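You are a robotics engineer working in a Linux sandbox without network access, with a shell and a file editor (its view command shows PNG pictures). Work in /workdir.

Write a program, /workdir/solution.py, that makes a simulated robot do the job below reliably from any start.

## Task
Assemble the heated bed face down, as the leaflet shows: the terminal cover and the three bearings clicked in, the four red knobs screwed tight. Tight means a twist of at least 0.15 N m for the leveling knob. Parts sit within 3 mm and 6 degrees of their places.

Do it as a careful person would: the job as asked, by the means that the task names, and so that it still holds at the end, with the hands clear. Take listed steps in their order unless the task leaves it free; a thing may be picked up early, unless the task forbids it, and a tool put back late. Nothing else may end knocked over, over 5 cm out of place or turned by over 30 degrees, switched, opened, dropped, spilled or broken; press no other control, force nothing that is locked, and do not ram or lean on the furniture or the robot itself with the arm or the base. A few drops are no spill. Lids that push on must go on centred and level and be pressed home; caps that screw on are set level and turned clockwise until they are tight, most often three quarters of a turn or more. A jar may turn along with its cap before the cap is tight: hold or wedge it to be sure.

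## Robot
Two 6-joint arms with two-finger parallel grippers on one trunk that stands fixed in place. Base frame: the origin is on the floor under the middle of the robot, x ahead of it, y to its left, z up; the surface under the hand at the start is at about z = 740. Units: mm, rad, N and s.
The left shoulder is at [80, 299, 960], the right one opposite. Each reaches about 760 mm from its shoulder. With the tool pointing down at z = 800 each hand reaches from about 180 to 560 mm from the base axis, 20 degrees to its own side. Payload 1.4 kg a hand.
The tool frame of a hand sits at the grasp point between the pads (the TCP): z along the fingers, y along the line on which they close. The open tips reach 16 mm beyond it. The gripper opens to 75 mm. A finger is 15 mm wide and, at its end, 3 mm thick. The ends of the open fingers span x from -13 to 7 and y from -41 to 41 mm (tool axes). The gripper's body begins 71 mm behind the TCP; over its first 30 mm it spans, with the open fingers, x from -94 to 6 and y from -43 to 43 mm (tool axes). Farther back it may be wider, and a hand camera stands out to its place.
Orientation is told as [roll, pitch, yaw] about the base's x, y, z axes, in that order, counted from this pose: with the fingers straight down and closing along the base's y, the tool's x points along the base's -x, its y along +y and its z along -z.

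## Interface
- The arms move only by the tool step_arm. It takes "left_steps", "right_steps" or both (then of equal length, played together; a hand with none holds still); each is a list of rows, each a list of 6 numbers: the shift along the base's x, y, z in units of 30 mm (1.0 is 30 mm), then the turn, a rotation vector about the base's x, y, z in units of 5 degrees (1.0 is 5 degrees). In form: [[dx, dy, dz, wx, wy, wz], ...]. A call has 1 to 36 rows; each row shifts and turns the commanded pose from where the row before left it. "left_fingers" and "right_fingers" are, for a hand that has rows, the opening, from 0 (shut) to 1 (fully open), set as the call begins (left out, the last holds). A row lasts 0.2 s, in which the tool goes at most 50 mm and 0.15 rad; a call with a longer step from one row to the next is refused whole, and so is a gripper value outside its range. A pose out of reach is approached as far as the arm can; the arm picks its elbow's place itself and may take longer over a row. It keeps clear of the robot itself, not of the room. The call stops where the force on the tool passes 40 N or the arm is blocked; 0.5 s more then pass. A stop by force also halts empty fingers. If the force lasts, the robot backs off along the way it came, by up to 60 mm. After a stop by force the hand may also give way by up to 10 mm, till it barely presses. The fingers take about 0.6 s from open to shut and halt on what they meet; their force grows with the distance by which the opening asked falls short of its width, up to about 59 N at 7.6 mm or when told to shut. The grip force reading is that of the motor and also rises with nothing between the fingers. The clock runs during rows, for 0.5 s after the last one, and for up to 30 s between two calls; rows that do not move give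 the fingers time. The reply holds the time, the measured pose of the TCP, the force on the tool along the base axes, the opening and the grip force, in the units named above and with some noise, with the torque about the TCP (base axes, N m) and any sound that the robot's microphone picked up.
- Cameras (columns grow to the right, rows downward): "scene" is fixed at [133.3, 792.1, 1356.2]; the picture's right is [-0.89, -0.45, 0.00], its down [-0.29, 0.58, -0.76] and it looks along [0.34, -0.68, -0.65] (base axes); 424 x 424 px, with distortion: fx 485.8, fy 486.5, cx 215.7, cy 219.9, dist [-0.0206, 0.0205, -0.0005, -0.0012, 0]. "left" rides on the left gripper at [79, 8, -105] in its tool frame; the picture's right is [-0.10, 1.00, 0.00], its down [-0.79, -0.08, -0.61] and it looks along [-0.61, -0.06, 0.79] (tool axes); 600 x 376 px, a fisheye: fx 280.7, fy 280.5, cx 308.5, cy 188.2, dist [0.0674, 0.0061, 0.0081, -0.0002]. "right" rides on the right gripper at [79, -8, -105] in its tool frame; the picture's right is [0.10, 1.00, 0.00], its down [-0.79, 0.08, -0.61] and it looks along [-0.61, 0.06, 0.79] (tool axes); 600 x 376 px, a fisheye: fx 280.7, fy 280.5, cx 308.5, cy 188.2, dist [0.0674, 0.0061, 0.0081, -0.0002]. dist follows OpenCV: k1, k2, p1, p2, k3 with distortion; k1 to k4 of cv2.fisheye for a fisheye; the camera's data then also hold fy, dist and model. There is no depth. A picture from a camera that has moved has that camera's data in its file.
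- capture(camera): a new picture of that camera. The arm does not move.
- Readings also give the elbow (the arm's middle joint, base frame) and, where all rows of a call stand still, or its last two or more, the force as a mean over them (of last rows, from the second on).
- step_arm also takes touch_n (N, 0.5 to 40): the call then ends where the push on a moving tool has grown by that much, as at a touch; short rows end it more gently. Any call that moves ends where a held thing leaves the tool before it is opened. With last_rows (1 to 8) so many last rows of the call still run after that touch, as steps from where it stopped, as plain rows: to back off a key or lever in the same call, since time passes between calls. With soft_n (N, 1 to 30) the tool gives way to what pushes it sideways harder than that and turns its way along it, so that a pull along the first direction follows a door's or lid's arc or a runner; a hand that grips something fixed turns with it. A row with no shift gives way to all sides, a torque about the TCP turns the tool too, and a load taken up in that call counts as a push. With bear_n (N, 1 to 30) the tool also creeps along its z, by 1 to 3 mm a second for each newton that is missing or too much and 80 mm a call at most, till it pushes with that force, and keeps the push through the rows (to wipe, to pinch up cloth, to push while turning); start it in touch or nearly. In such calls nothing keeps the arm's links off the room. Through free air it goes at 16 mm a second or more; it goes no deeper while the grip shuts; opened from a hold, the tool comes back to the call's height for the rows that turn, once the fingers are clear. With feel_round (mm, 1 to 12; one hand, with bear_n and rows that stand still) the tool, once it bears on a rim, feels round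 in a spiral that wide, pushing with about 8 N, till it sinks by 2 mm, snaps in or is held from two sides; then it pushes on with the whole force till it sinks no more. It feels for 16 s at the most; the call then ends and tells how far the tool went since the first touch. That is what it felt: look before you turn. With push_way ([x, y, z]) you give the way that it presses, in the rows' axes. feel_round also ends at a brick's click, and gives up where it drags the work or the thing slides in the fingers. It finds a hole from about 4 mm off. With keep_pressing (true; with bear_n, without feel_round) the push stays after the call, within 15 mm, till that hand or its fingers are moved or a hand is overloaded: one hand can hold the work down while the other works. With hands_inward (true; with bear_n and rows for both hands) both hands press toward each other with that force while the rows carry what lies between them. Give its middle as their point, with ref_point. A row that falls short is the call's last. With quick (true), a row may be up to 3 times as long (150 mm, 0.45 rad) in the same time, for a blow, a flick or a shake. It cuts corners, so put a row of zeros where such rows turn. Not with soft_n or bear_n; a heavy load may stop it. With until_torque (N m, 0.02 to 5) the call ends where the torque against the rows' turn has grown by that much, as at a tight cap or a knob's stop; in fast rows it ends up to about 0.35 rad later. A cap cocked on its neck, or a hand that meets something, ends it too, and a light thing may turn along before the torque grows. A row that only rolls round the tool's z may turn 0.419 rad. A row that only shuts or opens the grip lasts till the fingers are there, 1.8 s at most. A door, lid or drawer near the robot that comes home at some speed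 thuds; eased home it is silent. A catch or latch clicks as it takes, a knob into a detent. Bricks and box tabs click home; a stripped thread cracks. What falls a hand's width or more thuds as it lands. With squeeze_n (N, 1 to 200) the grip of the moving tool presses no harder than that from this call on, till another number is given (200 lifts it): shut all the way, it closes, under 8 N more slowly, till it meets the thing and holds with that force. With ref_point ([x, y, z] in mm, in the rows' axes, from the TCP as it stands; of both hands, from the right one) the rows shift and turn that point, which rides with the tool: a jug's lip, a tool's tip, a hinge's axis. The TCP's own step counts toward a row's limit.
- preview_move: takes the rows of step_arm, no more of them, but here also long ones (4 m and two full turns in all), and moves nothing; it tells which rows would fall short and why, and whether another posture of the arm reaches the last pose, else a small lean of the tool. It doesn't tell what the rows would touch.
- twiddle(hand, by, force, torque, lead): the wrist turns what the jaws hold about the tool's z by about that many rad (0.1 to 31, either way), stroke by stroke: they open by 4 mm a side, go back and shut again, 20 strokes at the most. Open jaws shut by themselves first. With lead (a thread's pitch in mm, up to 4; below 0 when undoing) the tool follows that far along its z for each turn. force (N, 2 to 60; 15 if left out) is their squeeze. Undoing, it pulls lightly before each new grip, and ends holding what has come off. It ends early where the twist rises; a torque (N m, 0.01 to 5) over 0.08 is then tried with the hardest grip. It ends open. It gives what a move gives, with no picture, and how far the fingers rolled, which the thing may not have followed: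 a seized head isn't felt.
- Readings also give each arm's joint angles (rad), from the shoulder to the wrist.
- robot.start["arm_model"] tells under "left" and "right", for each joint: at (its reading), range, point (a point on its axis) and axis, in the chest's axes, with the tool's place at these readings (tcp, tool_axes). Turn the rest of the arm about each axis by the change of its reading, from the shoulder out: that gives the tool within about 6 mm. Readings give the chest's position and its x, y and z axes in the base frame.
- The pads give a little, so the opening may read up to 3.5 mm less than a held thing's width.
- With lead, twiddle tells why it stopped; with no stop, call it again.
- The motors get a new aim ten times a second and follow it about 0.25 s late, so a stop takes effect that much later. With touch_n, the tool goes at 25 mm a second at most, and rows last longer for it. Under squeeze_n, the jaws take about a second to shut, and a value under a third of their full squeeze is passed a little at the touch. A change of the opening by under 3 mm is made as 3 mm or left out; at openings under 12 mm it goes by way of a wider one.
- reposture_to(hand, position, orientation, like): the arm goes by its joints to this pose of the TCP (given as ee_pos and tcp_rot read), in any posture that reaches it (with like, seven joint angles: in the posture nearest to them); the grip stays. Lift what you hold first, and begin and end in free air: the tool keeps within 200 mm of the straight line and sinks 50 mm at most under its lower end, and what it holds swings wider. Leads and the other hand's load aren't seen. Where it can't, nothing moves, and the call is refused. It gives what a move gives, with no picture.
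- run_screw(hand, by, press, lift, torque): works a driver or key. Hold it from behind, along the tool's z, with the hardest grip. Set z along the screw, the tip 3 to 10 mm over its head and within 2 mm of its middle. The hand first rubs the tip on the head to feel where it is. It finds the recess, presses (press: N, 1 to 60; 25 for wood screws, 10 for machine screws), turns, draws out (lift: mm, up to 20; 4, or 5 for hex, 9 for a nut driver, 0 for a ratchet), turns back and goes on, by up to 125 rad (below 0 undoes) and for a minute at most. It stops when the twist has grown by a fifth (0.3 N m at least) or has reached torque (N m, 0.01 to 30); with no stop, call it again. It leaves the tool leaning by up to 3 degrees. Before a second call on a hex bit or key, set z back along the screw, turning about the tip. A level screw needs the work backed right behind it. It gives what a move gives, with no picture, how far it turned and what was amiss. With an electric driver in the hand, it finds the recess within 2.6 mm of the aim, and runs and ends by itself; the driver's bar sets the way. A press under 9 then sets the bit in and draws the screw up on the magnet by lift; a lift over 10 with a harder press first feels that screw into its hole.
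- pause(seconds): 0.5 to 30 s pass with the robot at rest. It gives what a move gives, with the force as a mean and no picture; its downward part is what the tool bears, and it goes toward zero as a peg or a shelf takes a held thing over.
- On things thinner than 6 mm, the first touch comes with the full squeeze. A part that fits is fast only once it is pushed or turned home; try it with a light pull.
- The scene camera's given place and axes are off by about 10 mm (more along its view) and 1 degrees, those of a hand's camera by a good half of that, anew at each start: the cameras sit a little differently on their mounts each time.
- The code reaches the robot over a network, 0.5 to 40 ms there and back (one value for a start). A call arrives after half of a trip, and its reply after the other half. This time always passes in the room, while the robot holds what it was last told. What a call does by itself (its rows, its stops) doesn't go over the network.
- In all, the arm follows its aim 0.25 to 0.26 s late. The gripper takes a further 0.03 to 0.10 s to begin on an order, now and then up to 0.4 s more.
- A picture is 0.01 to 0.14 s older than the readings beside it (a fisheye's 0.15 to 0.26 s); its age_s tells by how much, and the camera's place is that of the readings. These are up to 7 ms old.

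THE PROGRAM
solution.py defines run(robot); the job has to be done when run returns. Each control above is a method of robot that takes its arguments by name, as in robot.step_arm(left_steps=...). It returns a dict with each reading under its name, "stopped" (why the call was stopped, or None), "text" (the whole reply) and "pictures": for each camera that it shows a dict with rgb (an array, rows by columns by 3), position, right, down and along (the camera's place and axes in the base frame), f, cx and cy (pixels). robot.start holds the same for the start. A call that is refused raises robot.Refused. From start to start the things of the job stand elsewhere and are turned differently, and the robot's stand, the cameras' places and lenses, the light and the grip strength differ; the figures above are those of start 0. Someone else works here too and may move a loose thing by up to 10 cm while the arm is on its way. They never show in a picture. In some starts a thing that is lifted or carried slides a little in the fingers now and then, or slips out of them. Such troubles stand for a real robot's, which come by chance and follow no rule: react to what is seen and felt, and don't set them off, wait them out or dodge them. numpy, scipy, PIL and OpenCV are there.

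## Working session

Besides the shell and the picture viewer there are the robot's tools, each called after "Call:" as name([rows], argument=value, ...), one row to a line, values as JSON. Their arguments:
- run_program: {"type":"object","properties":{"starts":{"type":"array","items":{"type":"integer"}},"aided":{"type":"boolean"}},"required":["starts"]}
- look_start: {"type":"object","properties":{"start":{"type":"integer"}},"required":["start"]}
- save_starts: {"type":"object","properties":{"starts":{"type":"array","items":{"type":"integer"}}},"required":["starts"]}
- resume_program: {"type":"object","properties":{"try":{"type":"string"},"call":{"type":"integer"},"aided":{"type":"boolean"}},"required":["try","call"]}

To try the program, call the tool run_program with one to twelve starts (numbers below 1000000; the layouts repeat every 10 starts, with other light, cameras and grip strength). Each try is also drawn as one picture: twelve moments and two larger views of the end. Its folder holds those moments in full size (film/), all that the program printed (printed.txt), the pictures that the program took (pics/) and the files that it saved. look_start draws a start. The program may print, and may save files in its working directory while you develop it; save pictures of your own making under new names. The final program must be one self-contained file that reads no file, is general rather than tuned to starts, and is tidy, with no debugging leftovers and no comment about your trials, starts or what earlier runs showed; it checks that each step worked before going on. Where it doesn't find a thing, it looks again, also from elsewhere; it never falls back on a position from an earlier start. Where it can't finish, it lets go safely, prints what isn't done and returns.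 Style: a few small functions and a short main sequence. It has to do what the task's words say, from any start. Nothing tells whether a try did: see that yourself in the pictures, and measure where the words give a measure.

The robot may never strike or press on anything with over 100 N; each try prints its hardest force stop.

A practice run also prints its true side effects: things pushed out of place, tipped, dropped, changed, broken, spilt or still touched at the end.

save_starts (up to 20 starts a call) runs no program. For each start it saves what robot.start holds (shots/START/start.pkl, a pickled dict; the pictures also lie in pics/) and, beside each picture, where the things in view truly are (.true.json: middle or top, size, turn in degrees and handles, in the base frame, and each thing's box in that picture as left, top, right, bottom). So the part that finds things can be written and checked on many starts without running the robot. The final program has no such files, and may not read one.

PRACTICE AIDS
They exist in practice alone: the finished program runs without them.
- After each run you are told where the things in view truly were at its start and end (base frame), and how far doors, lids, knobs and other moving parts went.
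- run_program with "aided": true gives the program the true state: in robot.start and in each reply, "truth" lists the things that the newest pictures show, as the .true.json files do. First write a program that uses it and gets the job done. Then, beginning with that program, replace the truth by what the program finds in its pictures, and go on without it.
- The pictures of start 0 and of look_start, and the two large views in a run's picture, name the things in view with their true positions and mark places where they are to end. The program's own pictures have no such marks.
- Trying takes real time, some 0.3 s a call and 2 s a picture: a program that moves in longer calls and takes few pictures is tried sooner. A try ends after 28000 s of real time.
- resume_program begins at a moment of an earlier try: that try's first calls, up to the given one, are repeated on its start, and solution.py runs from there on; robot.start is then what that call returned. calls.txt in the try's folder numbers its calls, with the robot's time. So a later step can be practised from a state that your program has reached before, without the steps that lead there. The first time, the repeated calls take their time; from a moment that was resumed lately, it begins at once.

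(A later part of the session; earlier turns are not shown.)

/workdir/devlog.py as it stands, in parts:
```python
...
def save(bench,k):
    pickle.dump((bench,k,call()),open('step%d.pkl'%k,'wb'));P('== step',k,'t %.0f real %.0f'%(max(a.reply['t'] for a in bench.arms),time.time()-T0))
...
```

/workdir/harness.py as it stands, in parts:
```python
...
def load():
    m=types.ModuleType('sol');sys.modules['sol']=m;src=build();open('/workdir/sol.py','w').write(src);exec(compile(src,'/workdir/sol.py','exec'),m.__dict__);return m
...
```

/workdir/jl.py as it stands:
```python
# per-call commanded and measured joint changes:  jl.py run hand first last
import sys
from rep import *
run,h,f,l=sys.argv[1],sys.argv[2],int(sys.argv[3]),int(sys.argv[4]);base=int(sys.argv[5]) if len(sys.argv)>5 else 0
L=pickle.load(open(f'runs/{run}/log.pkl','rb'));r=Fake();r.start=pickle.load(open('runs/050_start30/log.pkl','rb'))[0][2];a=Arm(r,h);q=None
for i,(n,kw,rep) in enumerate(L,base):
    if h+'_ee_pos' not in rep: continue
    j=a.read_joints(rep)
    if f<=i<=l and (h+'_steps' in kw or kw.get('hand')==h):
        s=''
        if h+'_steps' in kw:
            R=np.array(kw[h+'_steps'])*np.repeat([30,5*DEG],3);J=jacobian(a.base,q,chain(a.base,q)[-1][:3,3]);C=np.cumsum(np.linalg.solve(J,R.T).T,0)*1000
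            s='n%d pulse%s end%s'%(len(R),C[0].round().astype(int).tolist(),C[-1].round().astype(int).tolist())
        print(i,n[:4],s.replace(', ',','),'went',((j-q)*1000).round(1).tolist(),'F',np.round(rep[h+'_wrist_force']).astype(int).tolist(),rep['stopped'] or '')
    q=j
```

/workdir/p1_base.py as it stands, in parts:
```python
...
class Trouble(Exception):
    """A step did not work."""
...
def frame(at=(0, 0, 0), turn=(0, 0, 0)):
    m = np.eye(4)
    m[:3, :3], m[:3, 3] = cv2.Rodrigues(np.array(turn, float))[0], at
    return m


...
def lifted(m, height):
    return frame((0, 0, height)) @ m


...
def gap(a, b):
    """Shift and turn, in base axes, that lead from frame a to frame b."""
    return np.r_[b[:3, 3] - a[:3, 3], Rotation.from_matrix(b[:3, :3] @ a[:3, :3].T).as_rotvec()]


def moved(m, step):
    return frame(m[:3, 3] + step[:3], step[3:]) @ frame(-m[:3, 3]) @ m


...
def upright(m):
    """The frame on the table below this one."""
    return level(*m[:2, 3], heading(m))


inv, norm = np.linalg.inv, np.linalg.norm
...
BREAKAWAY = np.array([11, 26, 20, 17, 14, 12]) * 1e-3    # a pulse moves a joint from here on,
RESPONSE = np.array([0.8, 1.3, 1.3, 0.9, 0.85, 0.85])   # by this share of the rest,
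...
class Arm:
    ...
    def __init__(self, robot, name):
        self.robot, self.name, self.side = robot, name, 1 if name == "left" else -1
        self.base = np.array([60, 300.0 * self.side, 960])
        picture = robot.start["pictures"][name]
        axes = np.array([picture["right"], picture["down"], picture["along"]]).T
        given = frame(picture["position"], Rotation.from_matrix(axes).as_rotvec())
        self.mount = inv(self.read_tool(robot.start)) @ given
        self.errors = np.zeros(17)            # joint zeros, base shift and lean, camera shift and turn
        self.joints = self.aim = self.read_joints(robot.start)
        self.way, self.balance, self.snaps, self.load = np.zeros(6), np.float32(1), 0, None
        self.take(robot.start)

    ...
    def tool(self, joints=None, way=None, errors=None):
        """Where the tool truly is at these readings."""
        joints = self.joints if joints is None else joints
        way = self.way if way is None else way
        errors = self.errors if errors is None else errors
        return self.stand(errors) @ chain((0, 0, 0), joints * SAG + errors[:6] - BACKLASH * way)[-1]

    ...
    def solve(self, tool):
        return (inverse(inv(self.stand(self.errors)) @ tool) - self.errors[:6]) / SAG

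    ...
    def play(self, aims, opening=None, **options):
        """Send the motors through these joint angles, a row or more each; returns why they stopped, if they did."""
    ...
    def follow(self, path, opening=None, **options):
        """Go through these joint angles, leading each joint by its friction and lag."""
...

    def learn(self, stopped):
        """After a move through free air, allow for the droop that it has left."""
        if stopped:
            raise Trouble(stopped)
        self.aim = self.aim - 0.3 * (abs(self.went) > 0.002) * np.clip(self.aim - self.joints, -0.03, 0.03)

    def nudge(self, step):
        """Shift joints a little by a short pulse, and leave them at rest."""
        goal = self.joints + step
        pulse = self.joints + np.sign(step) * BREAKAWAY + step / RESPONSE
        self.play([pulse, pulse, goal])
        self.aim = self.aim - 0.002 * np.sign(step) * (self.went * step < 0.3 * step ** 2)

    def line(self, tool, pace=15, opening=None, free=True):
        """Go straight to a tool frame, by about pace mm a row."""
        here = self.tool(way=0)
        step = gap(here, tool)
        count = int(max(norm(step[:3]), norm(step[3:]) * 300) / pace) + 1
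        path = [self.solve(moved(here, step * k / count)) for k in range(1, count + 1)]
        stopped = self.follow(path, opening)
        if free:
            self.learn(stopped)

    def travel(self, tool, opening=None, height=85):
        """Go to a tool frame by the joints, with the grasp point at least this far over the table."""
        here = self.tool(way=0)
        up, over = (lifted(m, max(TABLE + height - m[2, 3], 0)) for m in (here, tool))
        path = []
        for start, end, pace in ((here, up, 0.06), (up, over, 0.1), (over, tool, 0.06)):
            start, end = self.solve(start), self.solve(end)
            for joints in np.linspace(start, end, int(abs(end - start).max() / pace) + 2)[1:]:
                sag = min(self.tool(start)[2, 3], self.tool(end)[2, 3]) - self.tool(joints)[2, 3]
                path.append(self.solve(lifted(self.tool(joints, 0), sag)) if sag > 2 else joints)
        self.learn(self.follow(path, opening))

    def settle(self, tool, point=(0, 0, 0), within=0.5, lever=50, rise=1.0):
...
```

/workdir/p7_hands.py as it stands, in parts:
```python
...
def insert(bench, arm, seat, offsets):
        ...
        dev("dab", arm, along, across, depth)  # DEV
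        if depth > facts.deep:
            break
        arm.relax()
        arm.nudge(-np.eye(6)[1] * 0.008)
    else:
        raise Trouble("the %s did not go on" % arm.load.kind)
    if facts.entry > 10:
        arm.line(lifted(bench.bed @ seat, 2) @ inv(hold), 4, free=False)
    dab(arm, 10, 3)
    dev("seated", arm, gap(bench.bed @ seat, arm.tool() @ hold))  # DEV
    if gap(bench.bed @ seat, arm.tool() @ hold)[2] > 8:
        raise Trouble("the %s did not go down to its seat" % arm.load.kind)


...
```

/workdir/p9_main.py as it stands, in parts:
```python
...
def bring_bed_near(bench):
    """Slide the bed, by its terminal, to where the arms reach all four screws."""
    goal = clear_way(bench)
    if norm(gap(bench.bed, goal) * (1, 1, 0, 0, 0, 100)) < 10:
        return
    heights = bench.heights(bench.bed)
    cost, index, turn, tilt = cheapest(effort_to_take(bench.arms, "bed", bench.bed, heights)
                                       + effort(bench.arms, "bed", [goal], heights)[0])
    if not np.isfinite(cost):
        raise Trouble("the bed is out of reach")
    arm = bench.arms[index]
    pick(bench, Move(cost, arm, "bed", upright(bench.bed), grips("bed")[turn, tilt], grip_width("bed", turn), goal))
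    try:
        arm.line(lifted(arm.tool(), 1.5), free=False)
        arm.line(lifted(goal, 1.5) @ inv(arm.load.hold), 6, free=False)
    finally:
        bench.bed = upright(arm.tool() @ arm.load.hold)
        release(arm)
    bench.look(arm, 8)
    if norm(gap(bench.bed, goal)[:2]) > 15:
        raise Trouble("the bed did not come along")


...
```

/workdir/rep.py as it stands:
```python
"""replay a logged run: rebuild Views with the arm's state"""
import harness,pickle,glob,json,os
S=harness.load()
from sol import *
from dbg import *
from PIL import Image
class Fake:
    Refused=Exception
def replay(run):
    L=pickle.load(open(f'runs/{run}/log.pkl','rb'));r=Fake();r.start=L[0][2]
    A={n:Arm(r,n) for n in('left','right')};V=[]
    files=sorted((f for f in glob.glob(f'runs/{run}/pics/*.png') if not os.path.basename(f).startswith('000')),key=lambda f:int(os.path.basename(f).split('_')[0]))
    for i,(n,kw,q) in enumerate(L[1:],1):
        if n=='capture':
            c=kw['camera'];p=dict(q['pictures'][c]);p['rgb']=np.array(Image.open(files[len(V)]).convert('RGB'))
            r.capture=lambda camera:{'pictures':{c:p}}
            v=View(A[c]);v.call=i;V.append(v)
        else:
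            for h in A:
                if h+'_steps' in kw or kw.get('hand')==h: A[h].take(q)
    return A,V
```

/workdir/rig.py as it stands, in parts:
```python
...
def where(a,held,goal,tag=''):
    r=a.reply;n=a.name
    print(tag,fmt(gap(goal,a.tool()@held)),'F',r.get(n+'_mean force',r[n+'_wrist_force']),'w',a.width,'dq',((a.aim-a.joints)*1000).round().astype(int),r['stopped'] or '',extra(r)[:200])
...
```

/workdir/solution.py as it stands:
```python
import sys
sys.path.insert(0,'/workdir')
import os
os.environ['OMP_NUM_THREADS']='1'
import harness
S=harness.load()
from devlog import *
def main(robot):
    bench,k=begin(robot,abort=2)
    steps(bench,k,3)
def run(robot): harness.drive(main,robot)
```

```bash
cd /workdir && python - <<'E'
import re
s=open('p1_base.py').read()
old=s[s.index("    def learn(self, stopped):"):s.index("    def line(self")]
new='''    def nudge(self, step):
        """Shift joints a little by a short pulse, and learn from the outcome how hard they stick."""
        way = (step > 0).astype(int), np.arange(6)
        pulse = self.joints + np.sign(step) * self.breakaway[way] + step / RESPONSE
        self.play([pulse, pulse, self.joints + step])
        short = np.sign(step) * (step - self.went)
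        self.breakaway[way] += np.where(short > 0.7 * abs(step), 0.002, np.clip(0.25 * short, -0.002, 0.002))
        self.breakaway = np.clip(self.breakaway, 0.6 * BREAKAWAY, 1.4 * BREAKAWAY)

    def go(self, path, opening=None):
        stopped = self.follow(path, opening)
        if stopped:
            raise Trouble(stopped)

'''
s=s.replace(old,new)
s=s.replace('''    def line(self, tool, pace=15, opening=None, free=True):''','''    def line(self, tool, pace=15, opening=None):''')
s=s.replace('''        path = [self.solve(moved(here, step * k / count)) for k in range(1, count + 1)]
        stopped = self.follow(path, opening)
        if free:
            self.learn(stopped)
''','''        self.go([self.solve(moved(here, step * k / count)) for k in range(1, count + 1)], opening)
''')
s=s.replace("        self.learn(self.follow(path, opening))\n","        self.go(path, opening)\n")
s=s.replace('''        self.way, self.balance, self.snaps, self.load = np.zeros(6), np.float32(1), 0, None
''','''        self.way, self.breakaway = np.zeros(6), np.array([BREAKAWAY, BREAKAWAY])
        self.balance, self.snaps, self.load = np.float32(1), 0, None
''')
open('p1_base.py','w').write(s)
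s=open('p7_hands.py').read()
s=s.replace(", 4, free=False)",", 4)")
open('p7_hands.py','w').write(s)
s=open('p9_main.py').read()
old=s[s.index("    try:\n        arm.line(lifted(arm.tool(), 1.5)"):s.index("    finally:\n        bench.bed = upright(arm.tool()")]
new='''    tool, lag = lifted(goal, 1.5) @ inv(arm.load.hold), np.zeros(3)
    try:
        arm.line(lifted(arm.tool(), 1.5))
        for _ in range(3):
            if norm(gap(arm.tool(), tool)[:2]) > 4:
                arm.line(frame(lag) @ tool, 6)
                lag[:2] = np.clip(lag[:2] + 0.8 * gap(arm.tool(), tool)[:2], -20, 20)
'''
s=s.replace(old,new)
open('p9_main.py','w').write(s)
E
grep -n "free=" p*.py; sed -i 's/bench,k=begin(robot,abort=2)/bench,k=begin(robot,abort=3)/; s/steps(bench,k,3)/steps(bench,k)/' solution.py
python -c "
import harness;harness.load()"
```

```text
(no output)
```

Call:
run_program(starts=[30,31,37,39], aided=true)

```text
start 30: the program ran to its end; ended at 2270 s after 1558 calls; force stops 0; side effects: bed plate is still touched; picture: runs/052_start30/film.png
truly, at the start (base frame, mm): heated bed middle [470.0, 100.0, 763.0], turned -90.0 degrees; silicone spacer middle [638.0, 140.0, 749.0], turned -167.0 degrees; silicone spacer middle [310.0, 474.0, 749.0], turned 56.0 degrees; silicone spacer middle [471.0, 228.0, 749.0], turned -121.0 degrees; silicone spacer middle [309.0, 434.0, 749.0], turned 115.0 degrees; bed carriage middle [441.0, -232.0, 752.0], turned -83.0 degrees; terminal cover middle [523.0, 428.0, 747.0], turned 69.0 degrees; linear bearing middle [402.0, 329.0, 747.0], turned -77.0 degrees; linear bearing middle [315.0, 232.0, 747.0], turned -21.0 degrees; linear bearing middle [602.0, 303.0, 747.0], turned -72.0 degrees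; leveling knob middle [331.0, 20.0, 746.0], turned 42.0 degrees; leveling knob middle [534.0, -90.0, 746.0], turned 155.0 degrees; leveling knob middle [459.0, -67.0, 746.0], turned 168.0 degrees; leveling knob middle [296.0, -202.0, 746.0], turned -168.0 degrees; bearing rest middle [505.0, 310.0, 748.0], turned -90.0 degrees
truly, at the end (base frame, mm): heated bed middle [404.0, -1.0, 763.0], turned -90.0 degrees; silicone spacer middle [479.0, 74.0, 753.0], turned -169.0 degrees; silicone spacer middle [328.0, -75.0, 753.0], turned -34.0 degrees; silicone spacer middle [478.0, -76.0, 753.0], turned -160.0 degrees; silicone spacer middle [329.0, 75.0, 753.0], turned 36.0 degrees; bed carriage middle [403.0, 0.0, 774.0], turned -90.0 degrees; terminal cover middle [479.0, -1.0, 751.0], turned 90.0 degrees; linear bearing middle [367.0, 0.0, 775.0], turned -91.0 degrees; linear bearing middle [439.0, -29.0, 775.0], turned -90.0 degrees; linear bearing middle [439.0, 27.0, 775.0], turned -90.0 degrees; leveling knob middle [478.0, -76.0, 776.0], turned 16.0 degrees; leveling knob middle [328.0, -76.0, 776.0], turned 179.0 degrees; leveling knob middle [479.0, 74.0, 771.0], turned 151.0 degrees; leveling knob middle [329.0, 74.0, 771.0], turned -164.0 degrees; bearing rest middle [505.0, 310.0, 748.0], turned -90.0 degrees; leaflet middle [786.0, 100.0, 873.0], turned -93.0 degrees
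    if NT[0]>=ABORT[0]: raise SystemExit('abort')
                        ^^^^^^^^^^^^^^^^^^^^^^^^^
SystemExit: abort

start 31: the program ran to its end; ended at 2006 s after 1291 calls; force stops 0; side effects: bed plate is still touched; picture: runs/052_start31/film.png
truly, at the start (base frame, mm): heated bed middle [540.0, -9.0, 763.0], turned 77.0 degrees; silicone spacer middle [607.0, 400.0, 749.0], turned -14.0 degrees; silicone spacer middle [358.0, -14.0, 749.0], turned 17.0 degrees; silicone spacer middle [600.0, 344.0, 749.0], turned 135.0 degrees; silicone spacer middle [573.0, 306.0, 749.0], turned 19.0 degrees; bed carriage middle [579.0, -224.0, 752.0], turned -90.0 degrees; terminal cover middle [395.0, 58.0, 747.0], turned 84.0 degrees; linear bearing middle [374.0, 162.0, 747.0], turned -106.0 degrees; linear bearing middle [445.0, 144.0, 747.0], turned -135.0 degrees; linear bearing middle [369.0, 236.0, 747.0], turned -62.0 degrees; leveling knob middle [345.0, -361.0, 746.0], turned -176.0 degrees; leveling knob middle [601.0, -388.0, 746.0], turned 51.0 degrees; leveling knob middle [409.0, -329.0, 746.0], turned 164.0 degrees; leveling knob middle [419.0, -441.0, 746.0], turned -25.0 degrees; bearing rest middle [555.0, 210.0, 748.0], turned -90.0 degrees
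truly, at the end (base frame, mm): heated bed middle [449.0, 19.0, 763.0], turned 86.0 degrees; silicone spacer middle [529.0, 90.0, 753.0], turned -58.0 degrees; silicone spacer middle [368.0, -50.0, 753.0], turned 2.0 degrees; silicone spacer middle [379.0, 100.0, 753.0], turned 79.0 degrees; bed carriage middle [449.0, 20.0, 774.0], turned 86.0 degrees; terminal cover middle [374.0, 25.0, 751.0], turned 86.0 degrees; linear bearing middle [415.0, 51.0, 775.0], turned -94.0 degrees; linear bearing middle [485.0, 18.0, 775.0], turned 86.0 degrees; linear bearing middle [411.0, -5.0, 775.0], turned -94.0 degrees; leveling knob middle [519.0, -61.0, 776.0], turned -139.0 degrees; leveling knob middle [529.0, 89.0, 771.0], turned 72.0 degrees; leveling knob middle [369.0, -50.0, 776.0], turned -163.0 degrees; leveling knob middle [380.0, 100.0, 771.0], turned 8.0 degrees; bearing rest middle [555.0, 210.0, 748.0], turned -90.0 degrees; leaflet middle [839.0, 63.0, 873.0], turned -83.0 degrees
    if NT[0]>=ABORT[0]: raise SystemExit('abort')
                        ^^^^^^^^^^^^^^^^^^^^^^^^^
SystemExit: abort

start 37: the program ran to its end; ended at 835 s after 578 calls; force stops 0; side effects: bed bearing0 is still touched; picture: runs/052_start37/film.png
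truly, at the start (base frame, mm): heated bed middle [443.0, -16.0, 763.0], turned 178.0 degrees; silicone spacer middle [437.0, 234.0, 749.0], turned -150.0 degrees; silicone spacer middle [500.0, 264.0, 749.0], turned 34.0 degrees; silicone spacer middle [388.0, 221.0, 749.0], turned -48.0 degrees; silicone spacer middle [366.0, 275.0, 749.0], turned 81.0 degrees; bed carriage middle [458.0, -311.0, 752.0], turned 93.0 degrees; terminal cover middle [376.0, 132.0, 747.0], turned 19.0 degrees; linear bearing middle [585.0, 59.0, 747.0], turned 95.0 degrees; linear bearing middle [629.0, 125.0, 747.0], turned -100.0 degrees; linear bearing middle [637.0, 214.0, 747.0], turned -89.0 degrees; leveling knob middle [579.0, -35.0, 746.0], turned -91.0 degrees; leveling knob middle [292.0, -70.0, 746.0], turned -11.0 degrees; leveling knob middle [326.0, -226.0, 746.0], turned 143.0 degrees; leveling knob middle [368.0, -481.0, 746.0], turned -21.0 degrees; bearing rest middle [505.0, 160.0, 748.0], turned -90.0 degrees
truly, at the end (base frame, mm): heated bed middle [421.0, -9.0, 763.0], turned 177.0 degrees; silicone spacer middle [498.0, 63.0, 753.0], turned -174.0 degrees; silicone spacer middle [342.0, -80.0, 753.0], turned -7.0 degrees; silicone spacer middle [349.0, 70.0, 753.0], turned -79.0 degrees; silicone spacer middle [491.0, -87.0, 753.0], turned 47.0 degrees; bed carriage middle [421.0, -10.0, 774.0], turned 177.0 degrees; terminal cover middle [417.0, -84.0, 751.0], turned -3.0 degrees; linear bearing middle [390.0, -44.0, 776.0], turned -3.0 degrees; linear bearing middle [629.0, 126.0, 747.0], turned -100.0 degrees; linear bearing middle [637.0, 214.0, 747.0], turned -89.0 degrees; leveling knob middle [579.0, -35.0, 746.0], turned -91.0 degrees; leveling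 knob middle [292.0, -70.0, 746.0], turned -11.0 degrees; leveling knob middle [326.0, -226.0, 746.0], turned 143.0 degrees; leveling knob middle [368.0, -481.0, 746.0], turned -21.0 degrees; bearing rest middle [505.0, 160.0, 748.0], turned -90.0 degrees; leaflet middle [770.0, 5.0, 873.0], turned -93.0 degrees
    if NT[0]>=ABORT[0]: raise SystemExit('abort')
                        ^^^^^^^^^^^^^^^^^^^^^^^^^
SystemExit: abort

start 39: the program ran to its end; ended at 738 s after 488 calls; force stops 1, the hardest at 40 N; side effects: none; picture: runs/052_start39/film.png
truly, at the start (base frame, mm): heated bed middle [489.0, -45.0, 763.0], turned 101.0 degrees; silicone spacer middle [541.0, 341.0, 749.0], turned -160.0 degrees; silicone spacer middle [298.0, -14.0, 749.0], turned -160.0 degrees; silicone spacer middle [405.0, 257.0, 749.0], turned 162.0 degrees; silicone spacer middle [448.0, 284.0, 749.0], turned 44.0 degrees; bed carriage middle [508.0, -361.0, 752.0], turned 7.0 degrees; terminal cover middle [453.0, 240.0, 747.0], turned 81.0 degrees; linear bearing middle [330.0, 158.0, 747.0], turned -127.0 degrees; linear bearing middle [591.0, 153.0, 747.0], turned -68.0 degrees; linear bearing middle [409.0, 110.0, 747.0], turned -60.0 degrees; leveling knob middle [320.0, 44.0, 746.0], turned -151.0 degrees; leveling knob middle [388.0, -219.0, 746.0], turned -5.0 degrees; leveling knob middle [304.0, -124.0, 746.0], turned 59.0 degrees; leveling knob middle [452.0, -541.0, 746.0], turned 22.0 degrees; bearing rest middle [505.0, 160.0, 748.0], turned -90.0 degrees
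truly, at the end (base frame, mm): heated bed middle [438.0, -8.0, 763.0], turned 88.0 degrees; silicone spacer middle [365.0, 71.0, 753.0], turned 155.0 degrees; silicone spacer middle [510.0, -86.0, 753.0], turned 168.0 degrees; silicone spacer middle [360.0, -79.0, 753.0], turned 116.0 degrees; silicone spacer middle [515.0, 65.0, 753.0], turned 15.0 degrees; bed carriage middle [438.0, -8.0, 774.0], turned 88.0 degrees; terminal cover middle [363.0, -5.0, 751.0], turned 88.0 degrees; linear bearing middle [330.0, 158.0, 747.0], turned -127.0 degrees; linear bearing middle [591.0, 153.0, 747.0], turned -68.0 degrees; linear bearing middle [518.0, 255.0, 747.0], turned 0.0 degrees; leveling knob middle [395.0, 137.0, 746.0], turned -118.0 degrees; leveling knob middle [388.0, -219.0, 746.0], turned -5.0 degrees; leveling knob middle [304.0, -124.0, 746.0], turned 59.0 degrees; leveling knob middle [452.0, -541.0, 746.0], turned 22.0 degrees; bearing rest middle [505.0, 160.0, 748.0], turned -90.0 degrees; leaflet middle [748.0, -3.0, 873.0], turned -97.0 degrees
    if NT[0]>=ABORT[0]: raise SystemExit('abort')
                        ^^^^^^^^^^^^^^^^^^^^^^^^^
SystemExit: abort
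```

```bash
cd /workdir; for s in 30 31 37 39; do echo "== $s"; grep -E "TROUBLE|== step|DAB|Error|MOVE" runs/052_start$s/o.txt | cut -c1-125 | sed 's/ dq.*//; s/ T[-0-9.]* w/ w/' | awk '/DAB/{printf " [%s %s d%s]",$3,$4,$5; next} /MOVE/{printf "\n%s %s %s c%s t%s r%s",$1,$3,$4,$6,$8,$10; next} {printf "\n%s",$0}'; echo; done
```

```text
== 30

120 == step 1 t 188 real 128
120 knob right c4.9 t17 r-1
134 knob right c7.0 t24 r1
177 bed left c1.0 t24 r22
198 == step 2 t 322 real 217
198 cover left c2.1 t20 r-35 [0 0 d9.1]
248 == step 3 t 382 real 256
248 spacer left c0.2 t10 r10 [0 0 d12.0]
285 spacer left c3.8 t28 r7 [0 0 d1.6] [-1 0 d11.4]
361 spacer left c0.0 t2 r13 [0 0 d1.1] [-1 0 d0.8] [1 0 d6.4]
426 spacer left c6.2 t38 r-5
463 spacer left c0.6 t13 r11 [0 0 d9.5]
524 == step 4 t 720 real 535
524 carriage right c0.4 t10 r-8 [0 0 d11.3]
557 == step 5 t 764 real 576
557 bearing left c2.1 t17 r-6 [0 0 d3.3]
640 bearing left c0.6 t2 r-76 [0 0 d-0.7] [-1 0 d0.5] [1 0 d4.6]
811 bearing left c5.5 t28 r19
828 TROUBLE the bearing is not where it should be
858 bearing left c5.7 t28 r19
889 bearing left c1.0 t10 r-50 [0 0 d0.8] [-1 0 d2.1] [1 0 d5.4]
1062 == step 6 t 1367 real 1520
1062 knob right c0.5 t10 r13 [0 0 d11.2]
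1110 knob right c4.3 t28 r-2 [0 0 d6.7]
1162 knob right c1.9 t20 r-7 [0 0 d6.3]
1203 knob right c2.2 t20 r-6 [0 0 d6.9]
1264 == step 7 t 1606 real 1748
1288 TROUBLE the grip missed the knob
1548 == step 8 t 2252 real 3057
1558 TROUBLE the right arm fell short of a pose
== 31

108 == step 1 t 178 real 120
108 cover left c3.6 t1 r26
125 spacer right c3.9 t1 r11
168 bed left c0.6 t17 r22
184 == step 2 t 313 real 208
184 cover left c0.1 t2 r-3 [0 0 d9.5]
224 == step 3 t 363 real 242
224 spacer right c0.0 t2 r-2
230 TROUBLE the spacer is not where it should be
260 spacer right c0.0 t2 r-0
265 TROUBLE the spacer is not where it should be
294 spacer right c0.0 t2 r-9 [0 0 d9.2]
331 spacer left c4.6 t31 r-2 [0 0 d1.4] [-1 0 d2.3] [1 0 d0.6] [-2 0 d11.3]
473 spacer left c2.1 t20 r-1 [0 0 d7.2]
505 spacer left c2.7 t24 r-1 [0 0 d10.1]
543 == step 4 t 785 real 556
543 carriage right c5.3 t24 r3
559 carriage right c1.1 t13 r-46 [0 0 d22.2]
590 == step 5 t 857 real 623
590 bearing left c0.6 t10 r-49 [0 0 d3.9]
665 bearing left c2.5 t17 r67 [0 0 d4.0]
740 bearing left c0.6 t2 r-76 [0 0 d4.3]
812 == step 6 t 1130 real 844
812 knob right c5.2 t31 r4 [0 0 d9.4]
875 knob right c0.6 t13 r1 [0 0 d8.3]
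904 knob right c1.2 t17 r4 [0 0 d3.2] [-1 0 d3.5] [1 0 d12.6]
1017 knob right c0.0 t2 r-1 [0 0 d14.6]
1048 == step 7 t 1428 real 1141
1275 == step 8 t 1979 real 2439
1291 TROUBLE the right arm fell short of a pose
== 37

108 == step 1 t 178 real 120
108 bed right c0.0 t2 r-27
123 == step 2 t 204 real 137
123 cover left c2.7 t20 r47 [0 0 d9.9]
165 == step 3 t 260 real 174
165 spacer left c4.8 t31 r6 [0 0 d1.7] [-1 0 d9.9]
215 spacer left c0.4 t10 r10 [0 0 d11.5]
267 spacer left c1.1 t17 r10 [0 0 d10.8]
311 spacer left c0.0 t2 r12 [0 0 d11.6]
336 == step 4 t 468 real 343
336 carriage right c0.5 t10 r5 [0 0 d9.9]
392 == step 5 t 538 real 403
392 bearing left c6.2 t35 r28
402 TROUBLE the bearing is not where it should be
432 bearing left c6.3 t38 r7
444 TROUBLE the bearing is not where it should be
473 bearing left c6.2 t35 r28
490 bearing right c0.1 t2 r20 [0 0 d2.4] [-1 0 d4.2]
578 TROUBLE the bearing did not click in
== 39

108 == step 1 t 184 real 123
108 bearing left c4.1 t6 r-26
135 TROUBLE the bearing is not where it should be
164 knob left c3.4 t1 r-12
208 bed right c0.1 t2 r-21
220 == step 2 t 368 real 241
220 cover left c0.7 t2 r-81 [0 0 d10.6]
276 == step 3 t 441 real 289
276 spacer right c0.9 t13 r-2 [0 0 d8.2]
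304 spacer left c0.5 t10 r11 [0 0 d13.7]
331 spacer left c1.1 t17 r1 [0 0 d11.0]
374 spacer left c0.4 t10 r12 [0 0 d9.0]
401 == step 4 t 609 real 422
401 carriage right c0.8 t10 r15 [0 0 d14.9]
452 == step 5 t 673 real 482
452 bearing left c0.5 t10 r9
455 TROUBLE the bearing is not where it should be
485 bearing left c0.5 t10 r8
488 TROUBLE the bearing is not where it should be
```

```bash
cd /workdir && for s in 30 31 37 39; do echo "== $s"; grep -B2 -E "TROUBLE the (bearing|spacer) is not" runs/052_start$s/o.txt | grep -v "^Trouble\|TROUBLE\|^--" | cut -c1-150; done; cat vis.py | grep -n "def sheet" -A14
```

```text
== 30
828  locate bearing [0.8,0.3,0.,-0.,-0.,0.8] 0.42 w44.1 T[603, 300, 747] y-71 t0
== 31
230  locate spacer [0.,0.,0.,0.,0.,0.] 0.00 w14.5 T[354, -140, 749] y-6 t0
265  locate spacer [0.,0.,0.,0.,0.,0.] 0.00 w14.5 T[354, -139, 749] y-6 t0
== 37
402  locate bearing [1.9,0.2,0.1,0.,0.,-1.1] 0.39 w44.2 T[585, 60, 748] y95 t0
444  locate bearing [0.,0.,0.,0.,0.,0.] 0.00 w44.0 T[629, 126, 747] y-100 t0
== 39
135  locate bearing [0.9,-0.6,-0.,0.,-0.,-1.2] 0.38 w24.8 T[518, 255, 747] y0 t0
455  locate bearing [1.6,3.6,-0.1,0.,0.,-1.1] 0.39 w31.0 T[518, 255, 747] y0 t0
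488  locate bearing [-0.,2.3,-0.1,0.,0.,-0.6] 0.39 w31.0 T[518, 255, 747] y0 t0
52:def sheet(ims,cols,fn='v/a.png'):
53-    h=max(i.shape[0] for i in ims);w=max(i.shape[1] for i in ims)
54-    W=np.zeros((h*((len(ims)+cols-1)//cols),w*cols,3),np.uint8)
55-    for k,i in enumerate(ims): W[k//cols*h:k//cols*h+i.shape[0],k%cols*w:k%cols*w+i.shape[1]]=i
56-    Image.fromarray(W).save('/workdir/'+fn)
```

```bash
cd /workdir && cat > mo.py <<'E'
# mo.py cols x0 y0 x1 y1 scale run:call ... -> v/a.png  (crops of overlays; coordinates in camera pixels)
import sys,glob,numpy as np,cv2
from PIL import Image
cols=int(sys.argv[1]);x0,y0,x1,y1=map(int,sys.argv[2:6]);sc=float(sys.argv[6]);ims=[]
for a in sys.argv[7:]:
    r,c=a.split(':');r=r.replace('_','_start');f=sorted(glob.glob(f'runs/{r}/o/{int(c):04d}_*'))[-1]
    im=np.array(Image.open(f))[2*y0:2*y1,2*x0:2*x1];im=cv2.resize(im,None,fx=sc/2,fy=sc/2,interpolation=cv2.INTER_AREA)
    cv2.putText(im,a,(3,14),0,0.5,(255,255,0),1);ims.append(im)
h,w=ims[0].shape[:2];W=np.zeros((h*((len(ims)+cols-1)//cols),w*cols,3),np.uint8)
for k,i in enumerate(ims): W[k//cols*h:k//cols*h+h,k%cols*w:k%cols*w+w]=i
Image.fromarray(W).save('v/a.png')
E
python mo.py 3 220 70 400 250 2.2 052_30:828 052_31:230 052_37:402 052_37:444 052_39:135 052_39:455
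```

```text
(no output)
```

View /workdir/v/a.png

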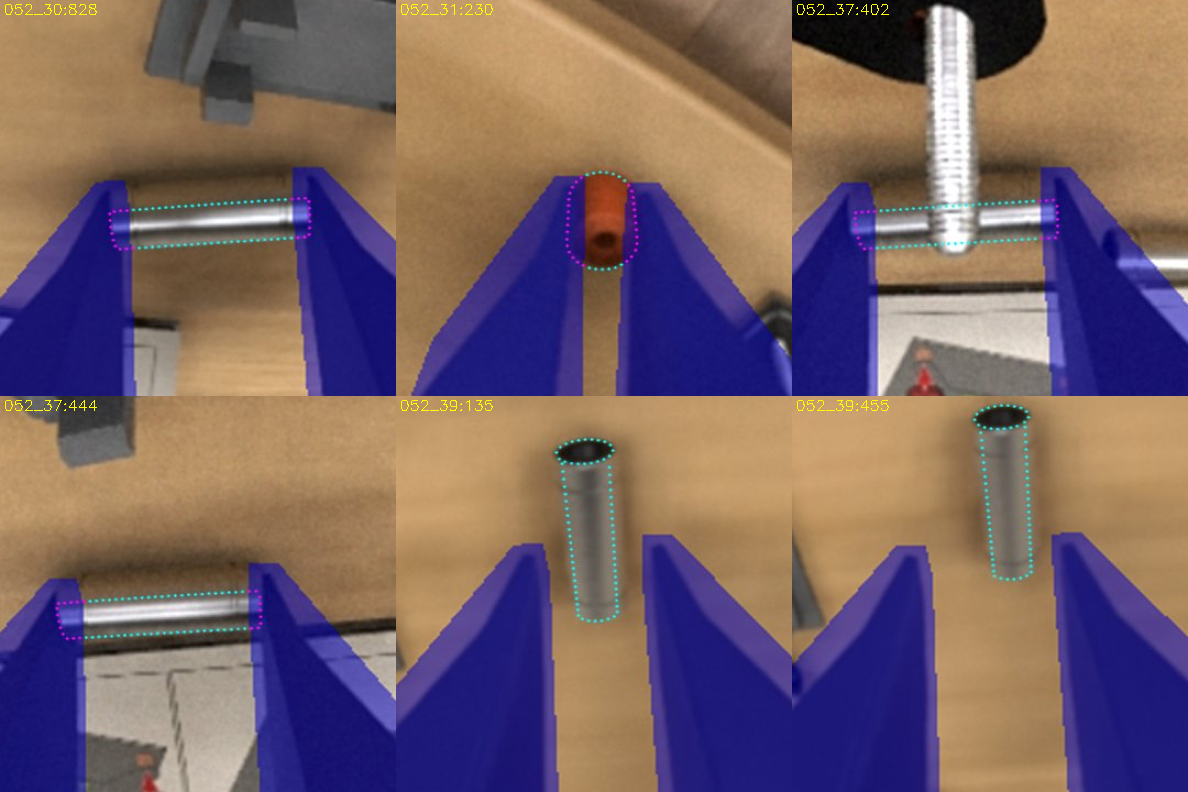

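```bash
cd /workdir && awk '$1>=490' runs/052_start37/o.txt | grep -v "load\|File\|^ \|^$" | cut -c1-130 | head -44; echo; awk '$1>=1264' runs/052_start30/o.txt | grep -v "File\|^ \|^$" | cut -c1-150 | sed 's/  */ /g' | awk 'NR<=32 || NR>100'
```

```text
Trouble: the bearing is not where it should be
Trouble: the bearing is not where it should be
490  locate bearing [0.4,-0.4,0.3,-0.,0.,0.1] 0.58 w55.2 T[394, -154, 747] y44 t0
490 MOVE bearing right cost 0.1 tilt 2 roll 20 w15 [ 412. -147.] -> [407. -37. 767.] t 697 real 536
493  locate bearing [-2.,-1.7,-0.,-0.,0.,1.4] 0.61 w30.8 T[394, -154, 747] y44 t0
497  locate bearing [0.1,-0.4,-0.1,-0.,0.,0.9] 0.71 w14.0 T[394, -154, 747] y47 t1
499   look [-2.1,1.,-0.,0.,-0.,0.1] 0.93
501   look [0.2,-0.8,0.7,0.1,0.,0.3] 0.91
513   look [0.3,-0.3,0.8,0.1,0.,-0.1] 0.84
513   miss [-0.85 -0.13] h 3.9 0.,-0.1,-0.2]
526   look [0.1,0.1,0.9,0.1,0.,-0.] 0.87
526   miss [-0.46 -0.4 ] h 3.9 0.,-0.1,-0.5]
529   look [-0.1,0.1,0.9,0.1,0.,-0.] 0.83
529   miss [-0.38 -0.59] h 3.9 0.,-0.1,-0.3]
532  DAB 0 0 2.4 F[-5, -4, 7] T-0.03 w14.0/34 dq[0, 43, 9, -8, -5, -1]  
547   look [-0.3,-0.,0.8,0.,0.,-0.] 0.90
547   miss [0.74 0.13] h 1.6 0.1,0.6,0.4]
553   look [-0.1,0.2,0.9,0.,0.,0.1] 0.85
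553   miss [0.26 0.2 ] h 1.6 0.1,0.7,-0.1]
556  DAB -1 0 4.2 F[-5, -4, 5] T-0.05 w14.0/33 dq[1, 44, 11, -7, -3, -1]  
556  seated [-1.7,-0.3,-0.2,-0.4,1.6,-0.1] F[-5, -4, 5] T-0.05 w14.0/33 dq[1, 44, 11, -7, -3, -1]  
560   look [0.4,1.2,0.7,0.,0.,-0.3] 0.97
560  placed [0.3,1.5,-0.,0.,0.,0.] 0.25 T[390, -44, 776] y-3 t5
566   press 8 [-0.2  0.7  0.3] F[-2, -2, 6] T-0.02 w5.9/0 dq[0, 40, 20, -31, -14, 0]  
567   press 12 [-0.2  0.6 -0.3] F[0, 0, 10] T0.01 w5.9/0 dq[0, 59, 30, -46, -20, -1]  
568   press 16 [-0.1  0.4 -1.1] F[2, 1, 15] T-0.07 w5.9/0 dq[0, 77, 40, -60, -27, -1]  
569   press 20 [-0.5  0.4 -1.5] F[0, 1, 18] T-0.04 w5.9/0 dq[-1, 96, 50, -75, -36, -2]  
570   press 24 [-0.5  0.4 -2.1] F[0, 1, 22] T-0.02 w5.9/0 dq[-1, 115, 59, -89, -43, -3]  
571   press 28 [-0.7  0.2 -2.7] F[-3, -3, 25] T0.0 w5.9/0 dq[-1, 133, 71, -108, -51, -4]  
572   press 32 [-2.5 -1.  -4.5] F[0, 1, 29] T-0.03 w5.9/0 dq[-1, 149, 79, -127, -59, -5]  
573   press 36 [-3.9 -1.7 -8.9] F[2, 2, 32] T-0.04 w5.9/0 dq[-2, 158, 89, -141, -66, -4]  
Trouble: the bearing did not click in
578 TROUBLE the bearing did not click in
Traceback (most recent call last):
sol.Trouble: the bearing did not click in
During handling of the above exception, another exception occurred:
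Traceback (most recent call last):
SystemExit: abort

Trouble: the bearing is not where it should be
1264 look [0.4,-0.7,0.4,0.,0.,-0.1] 0.96
1264 locate knob [0.8,0.5,-0.1,-0.,0.,-0.2] 0.98 w45.0 T[477, -81, 776] y15 t0
1264 == step 7 t 1606 real 1748
1266 look [-1.4,1.9,-0.1,-0.,-0.,0.2] 0.97
1274 locate knob [1.4,1.1,-0.,-0.,-0.,-1.3] 0.90 w45.9 T[330, 73, 776] y-135 t0
Trouble: the grip missed the knob
1288 TROUBLE the grip missed the knob
1319 stock bed [415. 4.] -90 
1321 look [-0.2,-0.8,-0.,-0.,0.1,0.] 0.98
1329 locate knob [1.,1.5,-0.1,-0.,0.,0.8] 0.92 w45.9 T[331, 73, 776] y-135 t0
1333 stroke 0.00 [-0.2 1. -1. ] q5 -1.83 F[2, -2, 0] T0.08 w34.8/11 dq[-2, 3, -8, 9, -1, -2] | other [-1. -1. 12.]
1337 locate knob [0.2,0.2,0.2,0.,0.,10.8] 0.95 w45.6 T[331, 73, 775] y25 t0
1340 stroke 0.58 [-0.9 -0.5 -2.6] q5 -1.82 F[2, -3, 0] T0.06 w34.8/11 dq[-1, 3, -7, 9, 6, -6] | other [-1. -1. 13.]
1344 locate knob [-0.,-0.2,0.1,0.,0.,10.] 0.96 w45.9 T[331, 73, 775] y176 t0
1348 stroke 1.16 [-0.3 0.2 -2.1] q5 -1.83 F[4, -4, 0] T0.07 w34.8/12 dq[-2, 4, -7, 9, 2, -3] | other [-1. -0. 12.]
1352 locate knob [0.4,0.3,0.1,0.,0.,13.] 0.96 w45.9 T[331, 73, 774] y-32 t0
1356 stroke 1.75 [-1.4 -0.6 -2.3] q5 -1.83 F[3, -3, 1] T0.08 w35.1/13 dq[-2, 1, -7, 8, 9, -4] | other [-0. -1. 13.]
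1360 locate knob [0.1,0.,0.2,0.,0.,-13.] 0.92 w46.2 T[331, 73, 774] y121 t0
1364 stroke 2.33 [-1. -0.1 -2.6] q5 -1.82 F[3, -2, 1] T0.08 w35.4/17 dq[-1, 1, -7, 10, 4, -6] | other [-0. 0. 12.]
1368 locate knob [-0.3,0.2,-0.,0.,0.,-5.9] 0.89 w45.6 T[331, 73, 774] y-81 t0
1372 stroke 2.91 [-0. 0.1 -0.7] q5 -1.83 F[3, -1, 1] T0.07 w35.1/14 dq[-1, 5, -9, 12, 1, -3] | other [-1. -1. 12.]
1376 locate knob [0.4,0.1,0.2,0.,-0.,17.3] 0.96 w45.9 T[331, 73, 773] y92 t0
1390 stroke 3.49 [-2.1 -1.2 -2.6] q5 -1.83 F[2, -2, 0] T0.02 w35.7/16 dq[-1, 2, -8, 10, 14, -3] | other [-1. -0. 13.]
1394 locate knob [-0.3,-0.,0.1,0.,0.,-1.6] 0.87 w45.6 T[331, 73, 773] y-108 t0
1408 stroke 4.07 [-2.1 -1. -2.2] q5 -1.83 F[2, -2, 0] T0.07 w34.8/13 dq[-4, 2, -7, 8, 20, -4] | other [-0. -0. 12.]
1412 locate knob [0.2,0.3,0.1,0.,0.,19.] 0.92 w45.9 T[331, 73, 772] y64 t0
1416 stroke 4.66 [-1. -0.1 -3. ] q5 -1.83 F[3, -2, 1] T0.01 w35.7/17 dq[-3, 2, -9, 12, 9, -1] | other [ 0. -1. 12.]
1420 locate knob [-0.3,0.,0.2,0.,0.,-20.8] 0.94 w45.9 T[331, 73, 772] y-128 t0
1432 stroke 5.24 [-0.4 -0.3 -2.8] q5 -1.83 F[3, -1, 0] T0.07 w35.1/12 dq[-2, 2, -9, 13, 7, -1] | other [-2. -1. 12.]
1436 locate knob [0.1,-0.2,0.1,0.,0.,-10.4] 0.97 w45.9 T[331, 73, 772] y33 t0
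1443 stroke 5.82 [ 2. 2.7 -1.6] q5 -1.64 F[0, 0, 0] T-0.02 w34.8/12 dq[0, -1, 1, 1, 0, -4] stopped in row 30 (left hand): the torque grew by the 
```

```bash
cd /workdir && awk '$1+0>=1443' runs/052_start30/o.txt | grep -v "File\|^  \|^$\|locate" | cut -c1-120 | sed 's/  */ /g; s/stopped in row/STOP/; s/dq[^]]*]//'; python jl.py 052_start30 left 1274 1288 | cut -c1-150; python - <<'E'
import pickle
for s,c in((30,1558),(31,1291)):
    L=pickle.load(open(f'/workdir/runs/052_start{s}/log.pkl','rb'))
    for n,kw,r in L[c-2:c+1]:
        print(n,[k for k in kw],[(k,v) for k,v in r.items() if 'reach' in k],r.get('left_ee_pos'),r.get('right_ee_pos'),r.get('left_elbow'),r.get('right_elbow'))
E
```

```text
1443 stroke 5.82 [ 2. 2.7 -1.6] q5 -1.64 F[0, 0, 0] T-0.02 w34.8/12  STOP 30 (left 
1445 twist q5 -1.73 F[0, -1, 0] T0.34 w34.2/57  
1453 stroke 6.39 [-0.9 -1.2 -1.4] q5 1.77 F[0, 0, 1] T0.13 w35.4/18  STOP 3 (left ha
1455 twist q5 1.67 F[-1, 0, 2] T0.4 w35.1/56  
1456 twist q5 1.54 F[-1, -1, 2] T0.5 w35.1/55  
1472 stroke 0.00 [-0.1 0.2 -1.1] q5 -1.82 F[2, 0, 1] T0.05 w34.5/9  | other [ 1. -0. -0.]
1478 stroke 0.58 [-0.6 0.6 -0.9] q5 -1.82 F[1, -1, 0] T0.05 w34.5/11  | other [0. 1. 0.]
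1484 stroke 1.16 [ 0.7 -0.3 -0.9] q5 -1.82 F[1, 0, 0] T0.03 w34.5/11  | other [-1. 0. -0.]
1490 stroke 1.74 [-1. -0.2 -1.2] q5 -1.82 F[-3, 2, 0] T0.08 w34.5/11  | other [-1. -0. -0.]
1496 stroke 2.32 [-0.4 0.2 -1.1] q5 -1.82 F[-1, 0, 0] T0.05 w34.5/11  | other [ 0. 0. -0.]
1502 stroke 2.90 [-0.5 0.6 -1.4] q5 -1.82 F[-1, 0, 0] T0.05 w34.5/12  | other [ 0. -2. 0.]
1508 stroke 3.49 [-1.6 0.3 -1.3] q5 -1.82 F[-6, 3, 0] T0.03 w34.5/11  | other [ 0. -0. -1.]
1514 stroke 4.07 [-1.4 -0.4 -1. ] q5 -1.82 F[-2, 1, 0] T0.08 w34.5/11  | other [ 0. 0. -1.]
1521 stroke 4.65 [-1.8 0.9 -0.8] q5 -1.82 F[-6, 3, 1] T0.06 w34.5/11  | other [ 0. -0. -1
1527 stroke 5.23 [-0.6 0.3 -0.8] q5 -1.82 F[6, -1, -1] T0.04 w34.2/11  | other [-0. 0. 0.
1534 stroke 5.81 [ 0.3 -0. 0.9] q5 -0.04 F[-2, 0, 1] T0.05 w34.2/11  STOP 17 (left 
1536 twist q5 -0.13 F[-2, 0, 0] T0.36 w33.6/56  
1537 twist q5 -0.26 F[0, -1, 1] T0.47 w33.6/56  
1548 == step 8 t 2252 real 3057
1551 look [0.4,4.6,0.,0.,-0.1,1.3] 0.95
1558 TROUBLE the right arm fell short of a pose
1275 step n8 pulse[6,28,36,-49,-1,9] end[5,62,43,-106,0,0] went [3.0, 38.7, 23.9, -62.7, -0.1, 0.5] F [-4, 3, 9] 
1276 step n3 pulse[-3,28,2,-15,26,21] end[-3,1,-1,1,6,3] went [-1.5, -0.3, -0.1, -0.2, 0.2, 0.2] F [-2, 2, 8] 
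1277 step n3 pulse[-1,27,3,-18,23,19] end[-2,0,0,0,2,1] went [-1.4, 0.1, 0.0, 0.2, 1.9, 0.7] F [-2, 1, 9] 
1278 step n3 pulse[-1,27,3,-20,23,19] end[-1,0,0,0,2,1] went [0.9, -0.0, 0.0, -0.0, -0.5, 1.0] F [-1, 1, 8] 
1279 step n3 pulse[1,27,3,-22,20,18] end[1,0,0,0,-1,0] went [-1.0, -1.1, 0.7, 0.2, 0.1, 0.5] F [-1, 0, 8] 
1280 step n3 pulse[-1,26,3,-25,22,19] end[-1,0,1,-1,1,1] went [-0.7, -0.1, -0.0, -0.2, 0.5, -0.2] F [-1, 2, 6] 
1281 step n3 pulse[-1,27,3,-26,22,19] end[-1,0,0,0,1,0] went [0.4, 1.3, -0.4, -0.1, -0.1, 2.4] F [-2, 2, 7] 
1282 step n3 pulse[0,27,2,-28,21,18] end[0,0,0,1,0,1] went [-1.6, -0.2, -0.6, 1.3, 0.2, -0.1] F [-1, 2, 7] 
1283 step n3 pulse[-1,27,2,-29,24,19] end[-2,0,-1,1,3,1] went [-0.7, 0.0, 0.0, 0.1, -0.0, 1.3] F [-2, 3, 8] 
1284 step n3 pulse[-1,27,3,-30,23,19] end[-1,0,0,0,1,1] went [1.9, -0.0, 0.0, 0.0, -0.0, 0.0] F [-2, 1, 8] 
1285 step n3 pulse[2,27,3,-30,19,17] end[2,0,0,0,-3,-1] went [0.2, 0.2, -0.0, 0.3, 0.4, -0.0] F [-1, 1, 9] 
1286 step n3 pulse[0,27,3,-30,21,18] end[0,0,0,0,0,0] went [-0.1, 0.2, 0.5, -1.3, -0.1, -0.0] F [0, 1, 9] 
1287 step n3 pulse[0,27,3,-31,21,18] end[0,0,1,-1,0,0] went [-0.3, -0.3, -0.1, -0.6, 1.2, 0.0] F [-1, 1, 9] 
1288 step n5 pulse[0,0,0,0,0,0] end[0,0,0,0,0,0] went [0.2, -0.5, -0.5, -17.4, 5.0, 1.1] F [-1, 0, 6] 
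step_arm ['left_steps'] [] [397.6, 84.6, 755.6] [301.6, -384.6, 968.3] [193.1, 219.1, 1186.0] [70.0, -302.9, 1224.2]
step_arm ['right_steps', 'right_fingers'] [('right hand out of reach, approached as far as the arm can', 'row 14 (row 14: joint 4 at its end (1 is at the shoulder); short by 9.0 mm and 0.052 rad)')] [397.3, 84.5, 755.5] [509.6, -206.7, 943.0] [193.1, 219.1, 1186.0] [275.0, -264.9, 1135.1]
reposture_to ['hand', 'position', 'orientation'] [] [397.3, 84.5, 755.5] [507.2, -207.3, 942.7] [193.1, 219.1, 1186.0] [274.0, -265.0, 1136.0]
capture ['camera'] [] None None None None
step_arm ['right_steps'] [('right hand out of reach, approached as far as the arm can', 'row 1 (row 1: joint 4 at its end (1 is at the shoulder); short by 18.0 mm and 0.035 rad)')] [447.4, 93.9, 762.7] [463.0, 36.0, 889.4] [208.0, 220.0, 1177.9] [261.0, -163.2, 1102.0]
reposture_to ['hand', 'position', 'orientation'] [] [447.3, 93.6, 762.5] [464.4, 36.6, 885.2] [208.0, 220.0, 1177.9] [262.0, -162.2, 1099.2]
```

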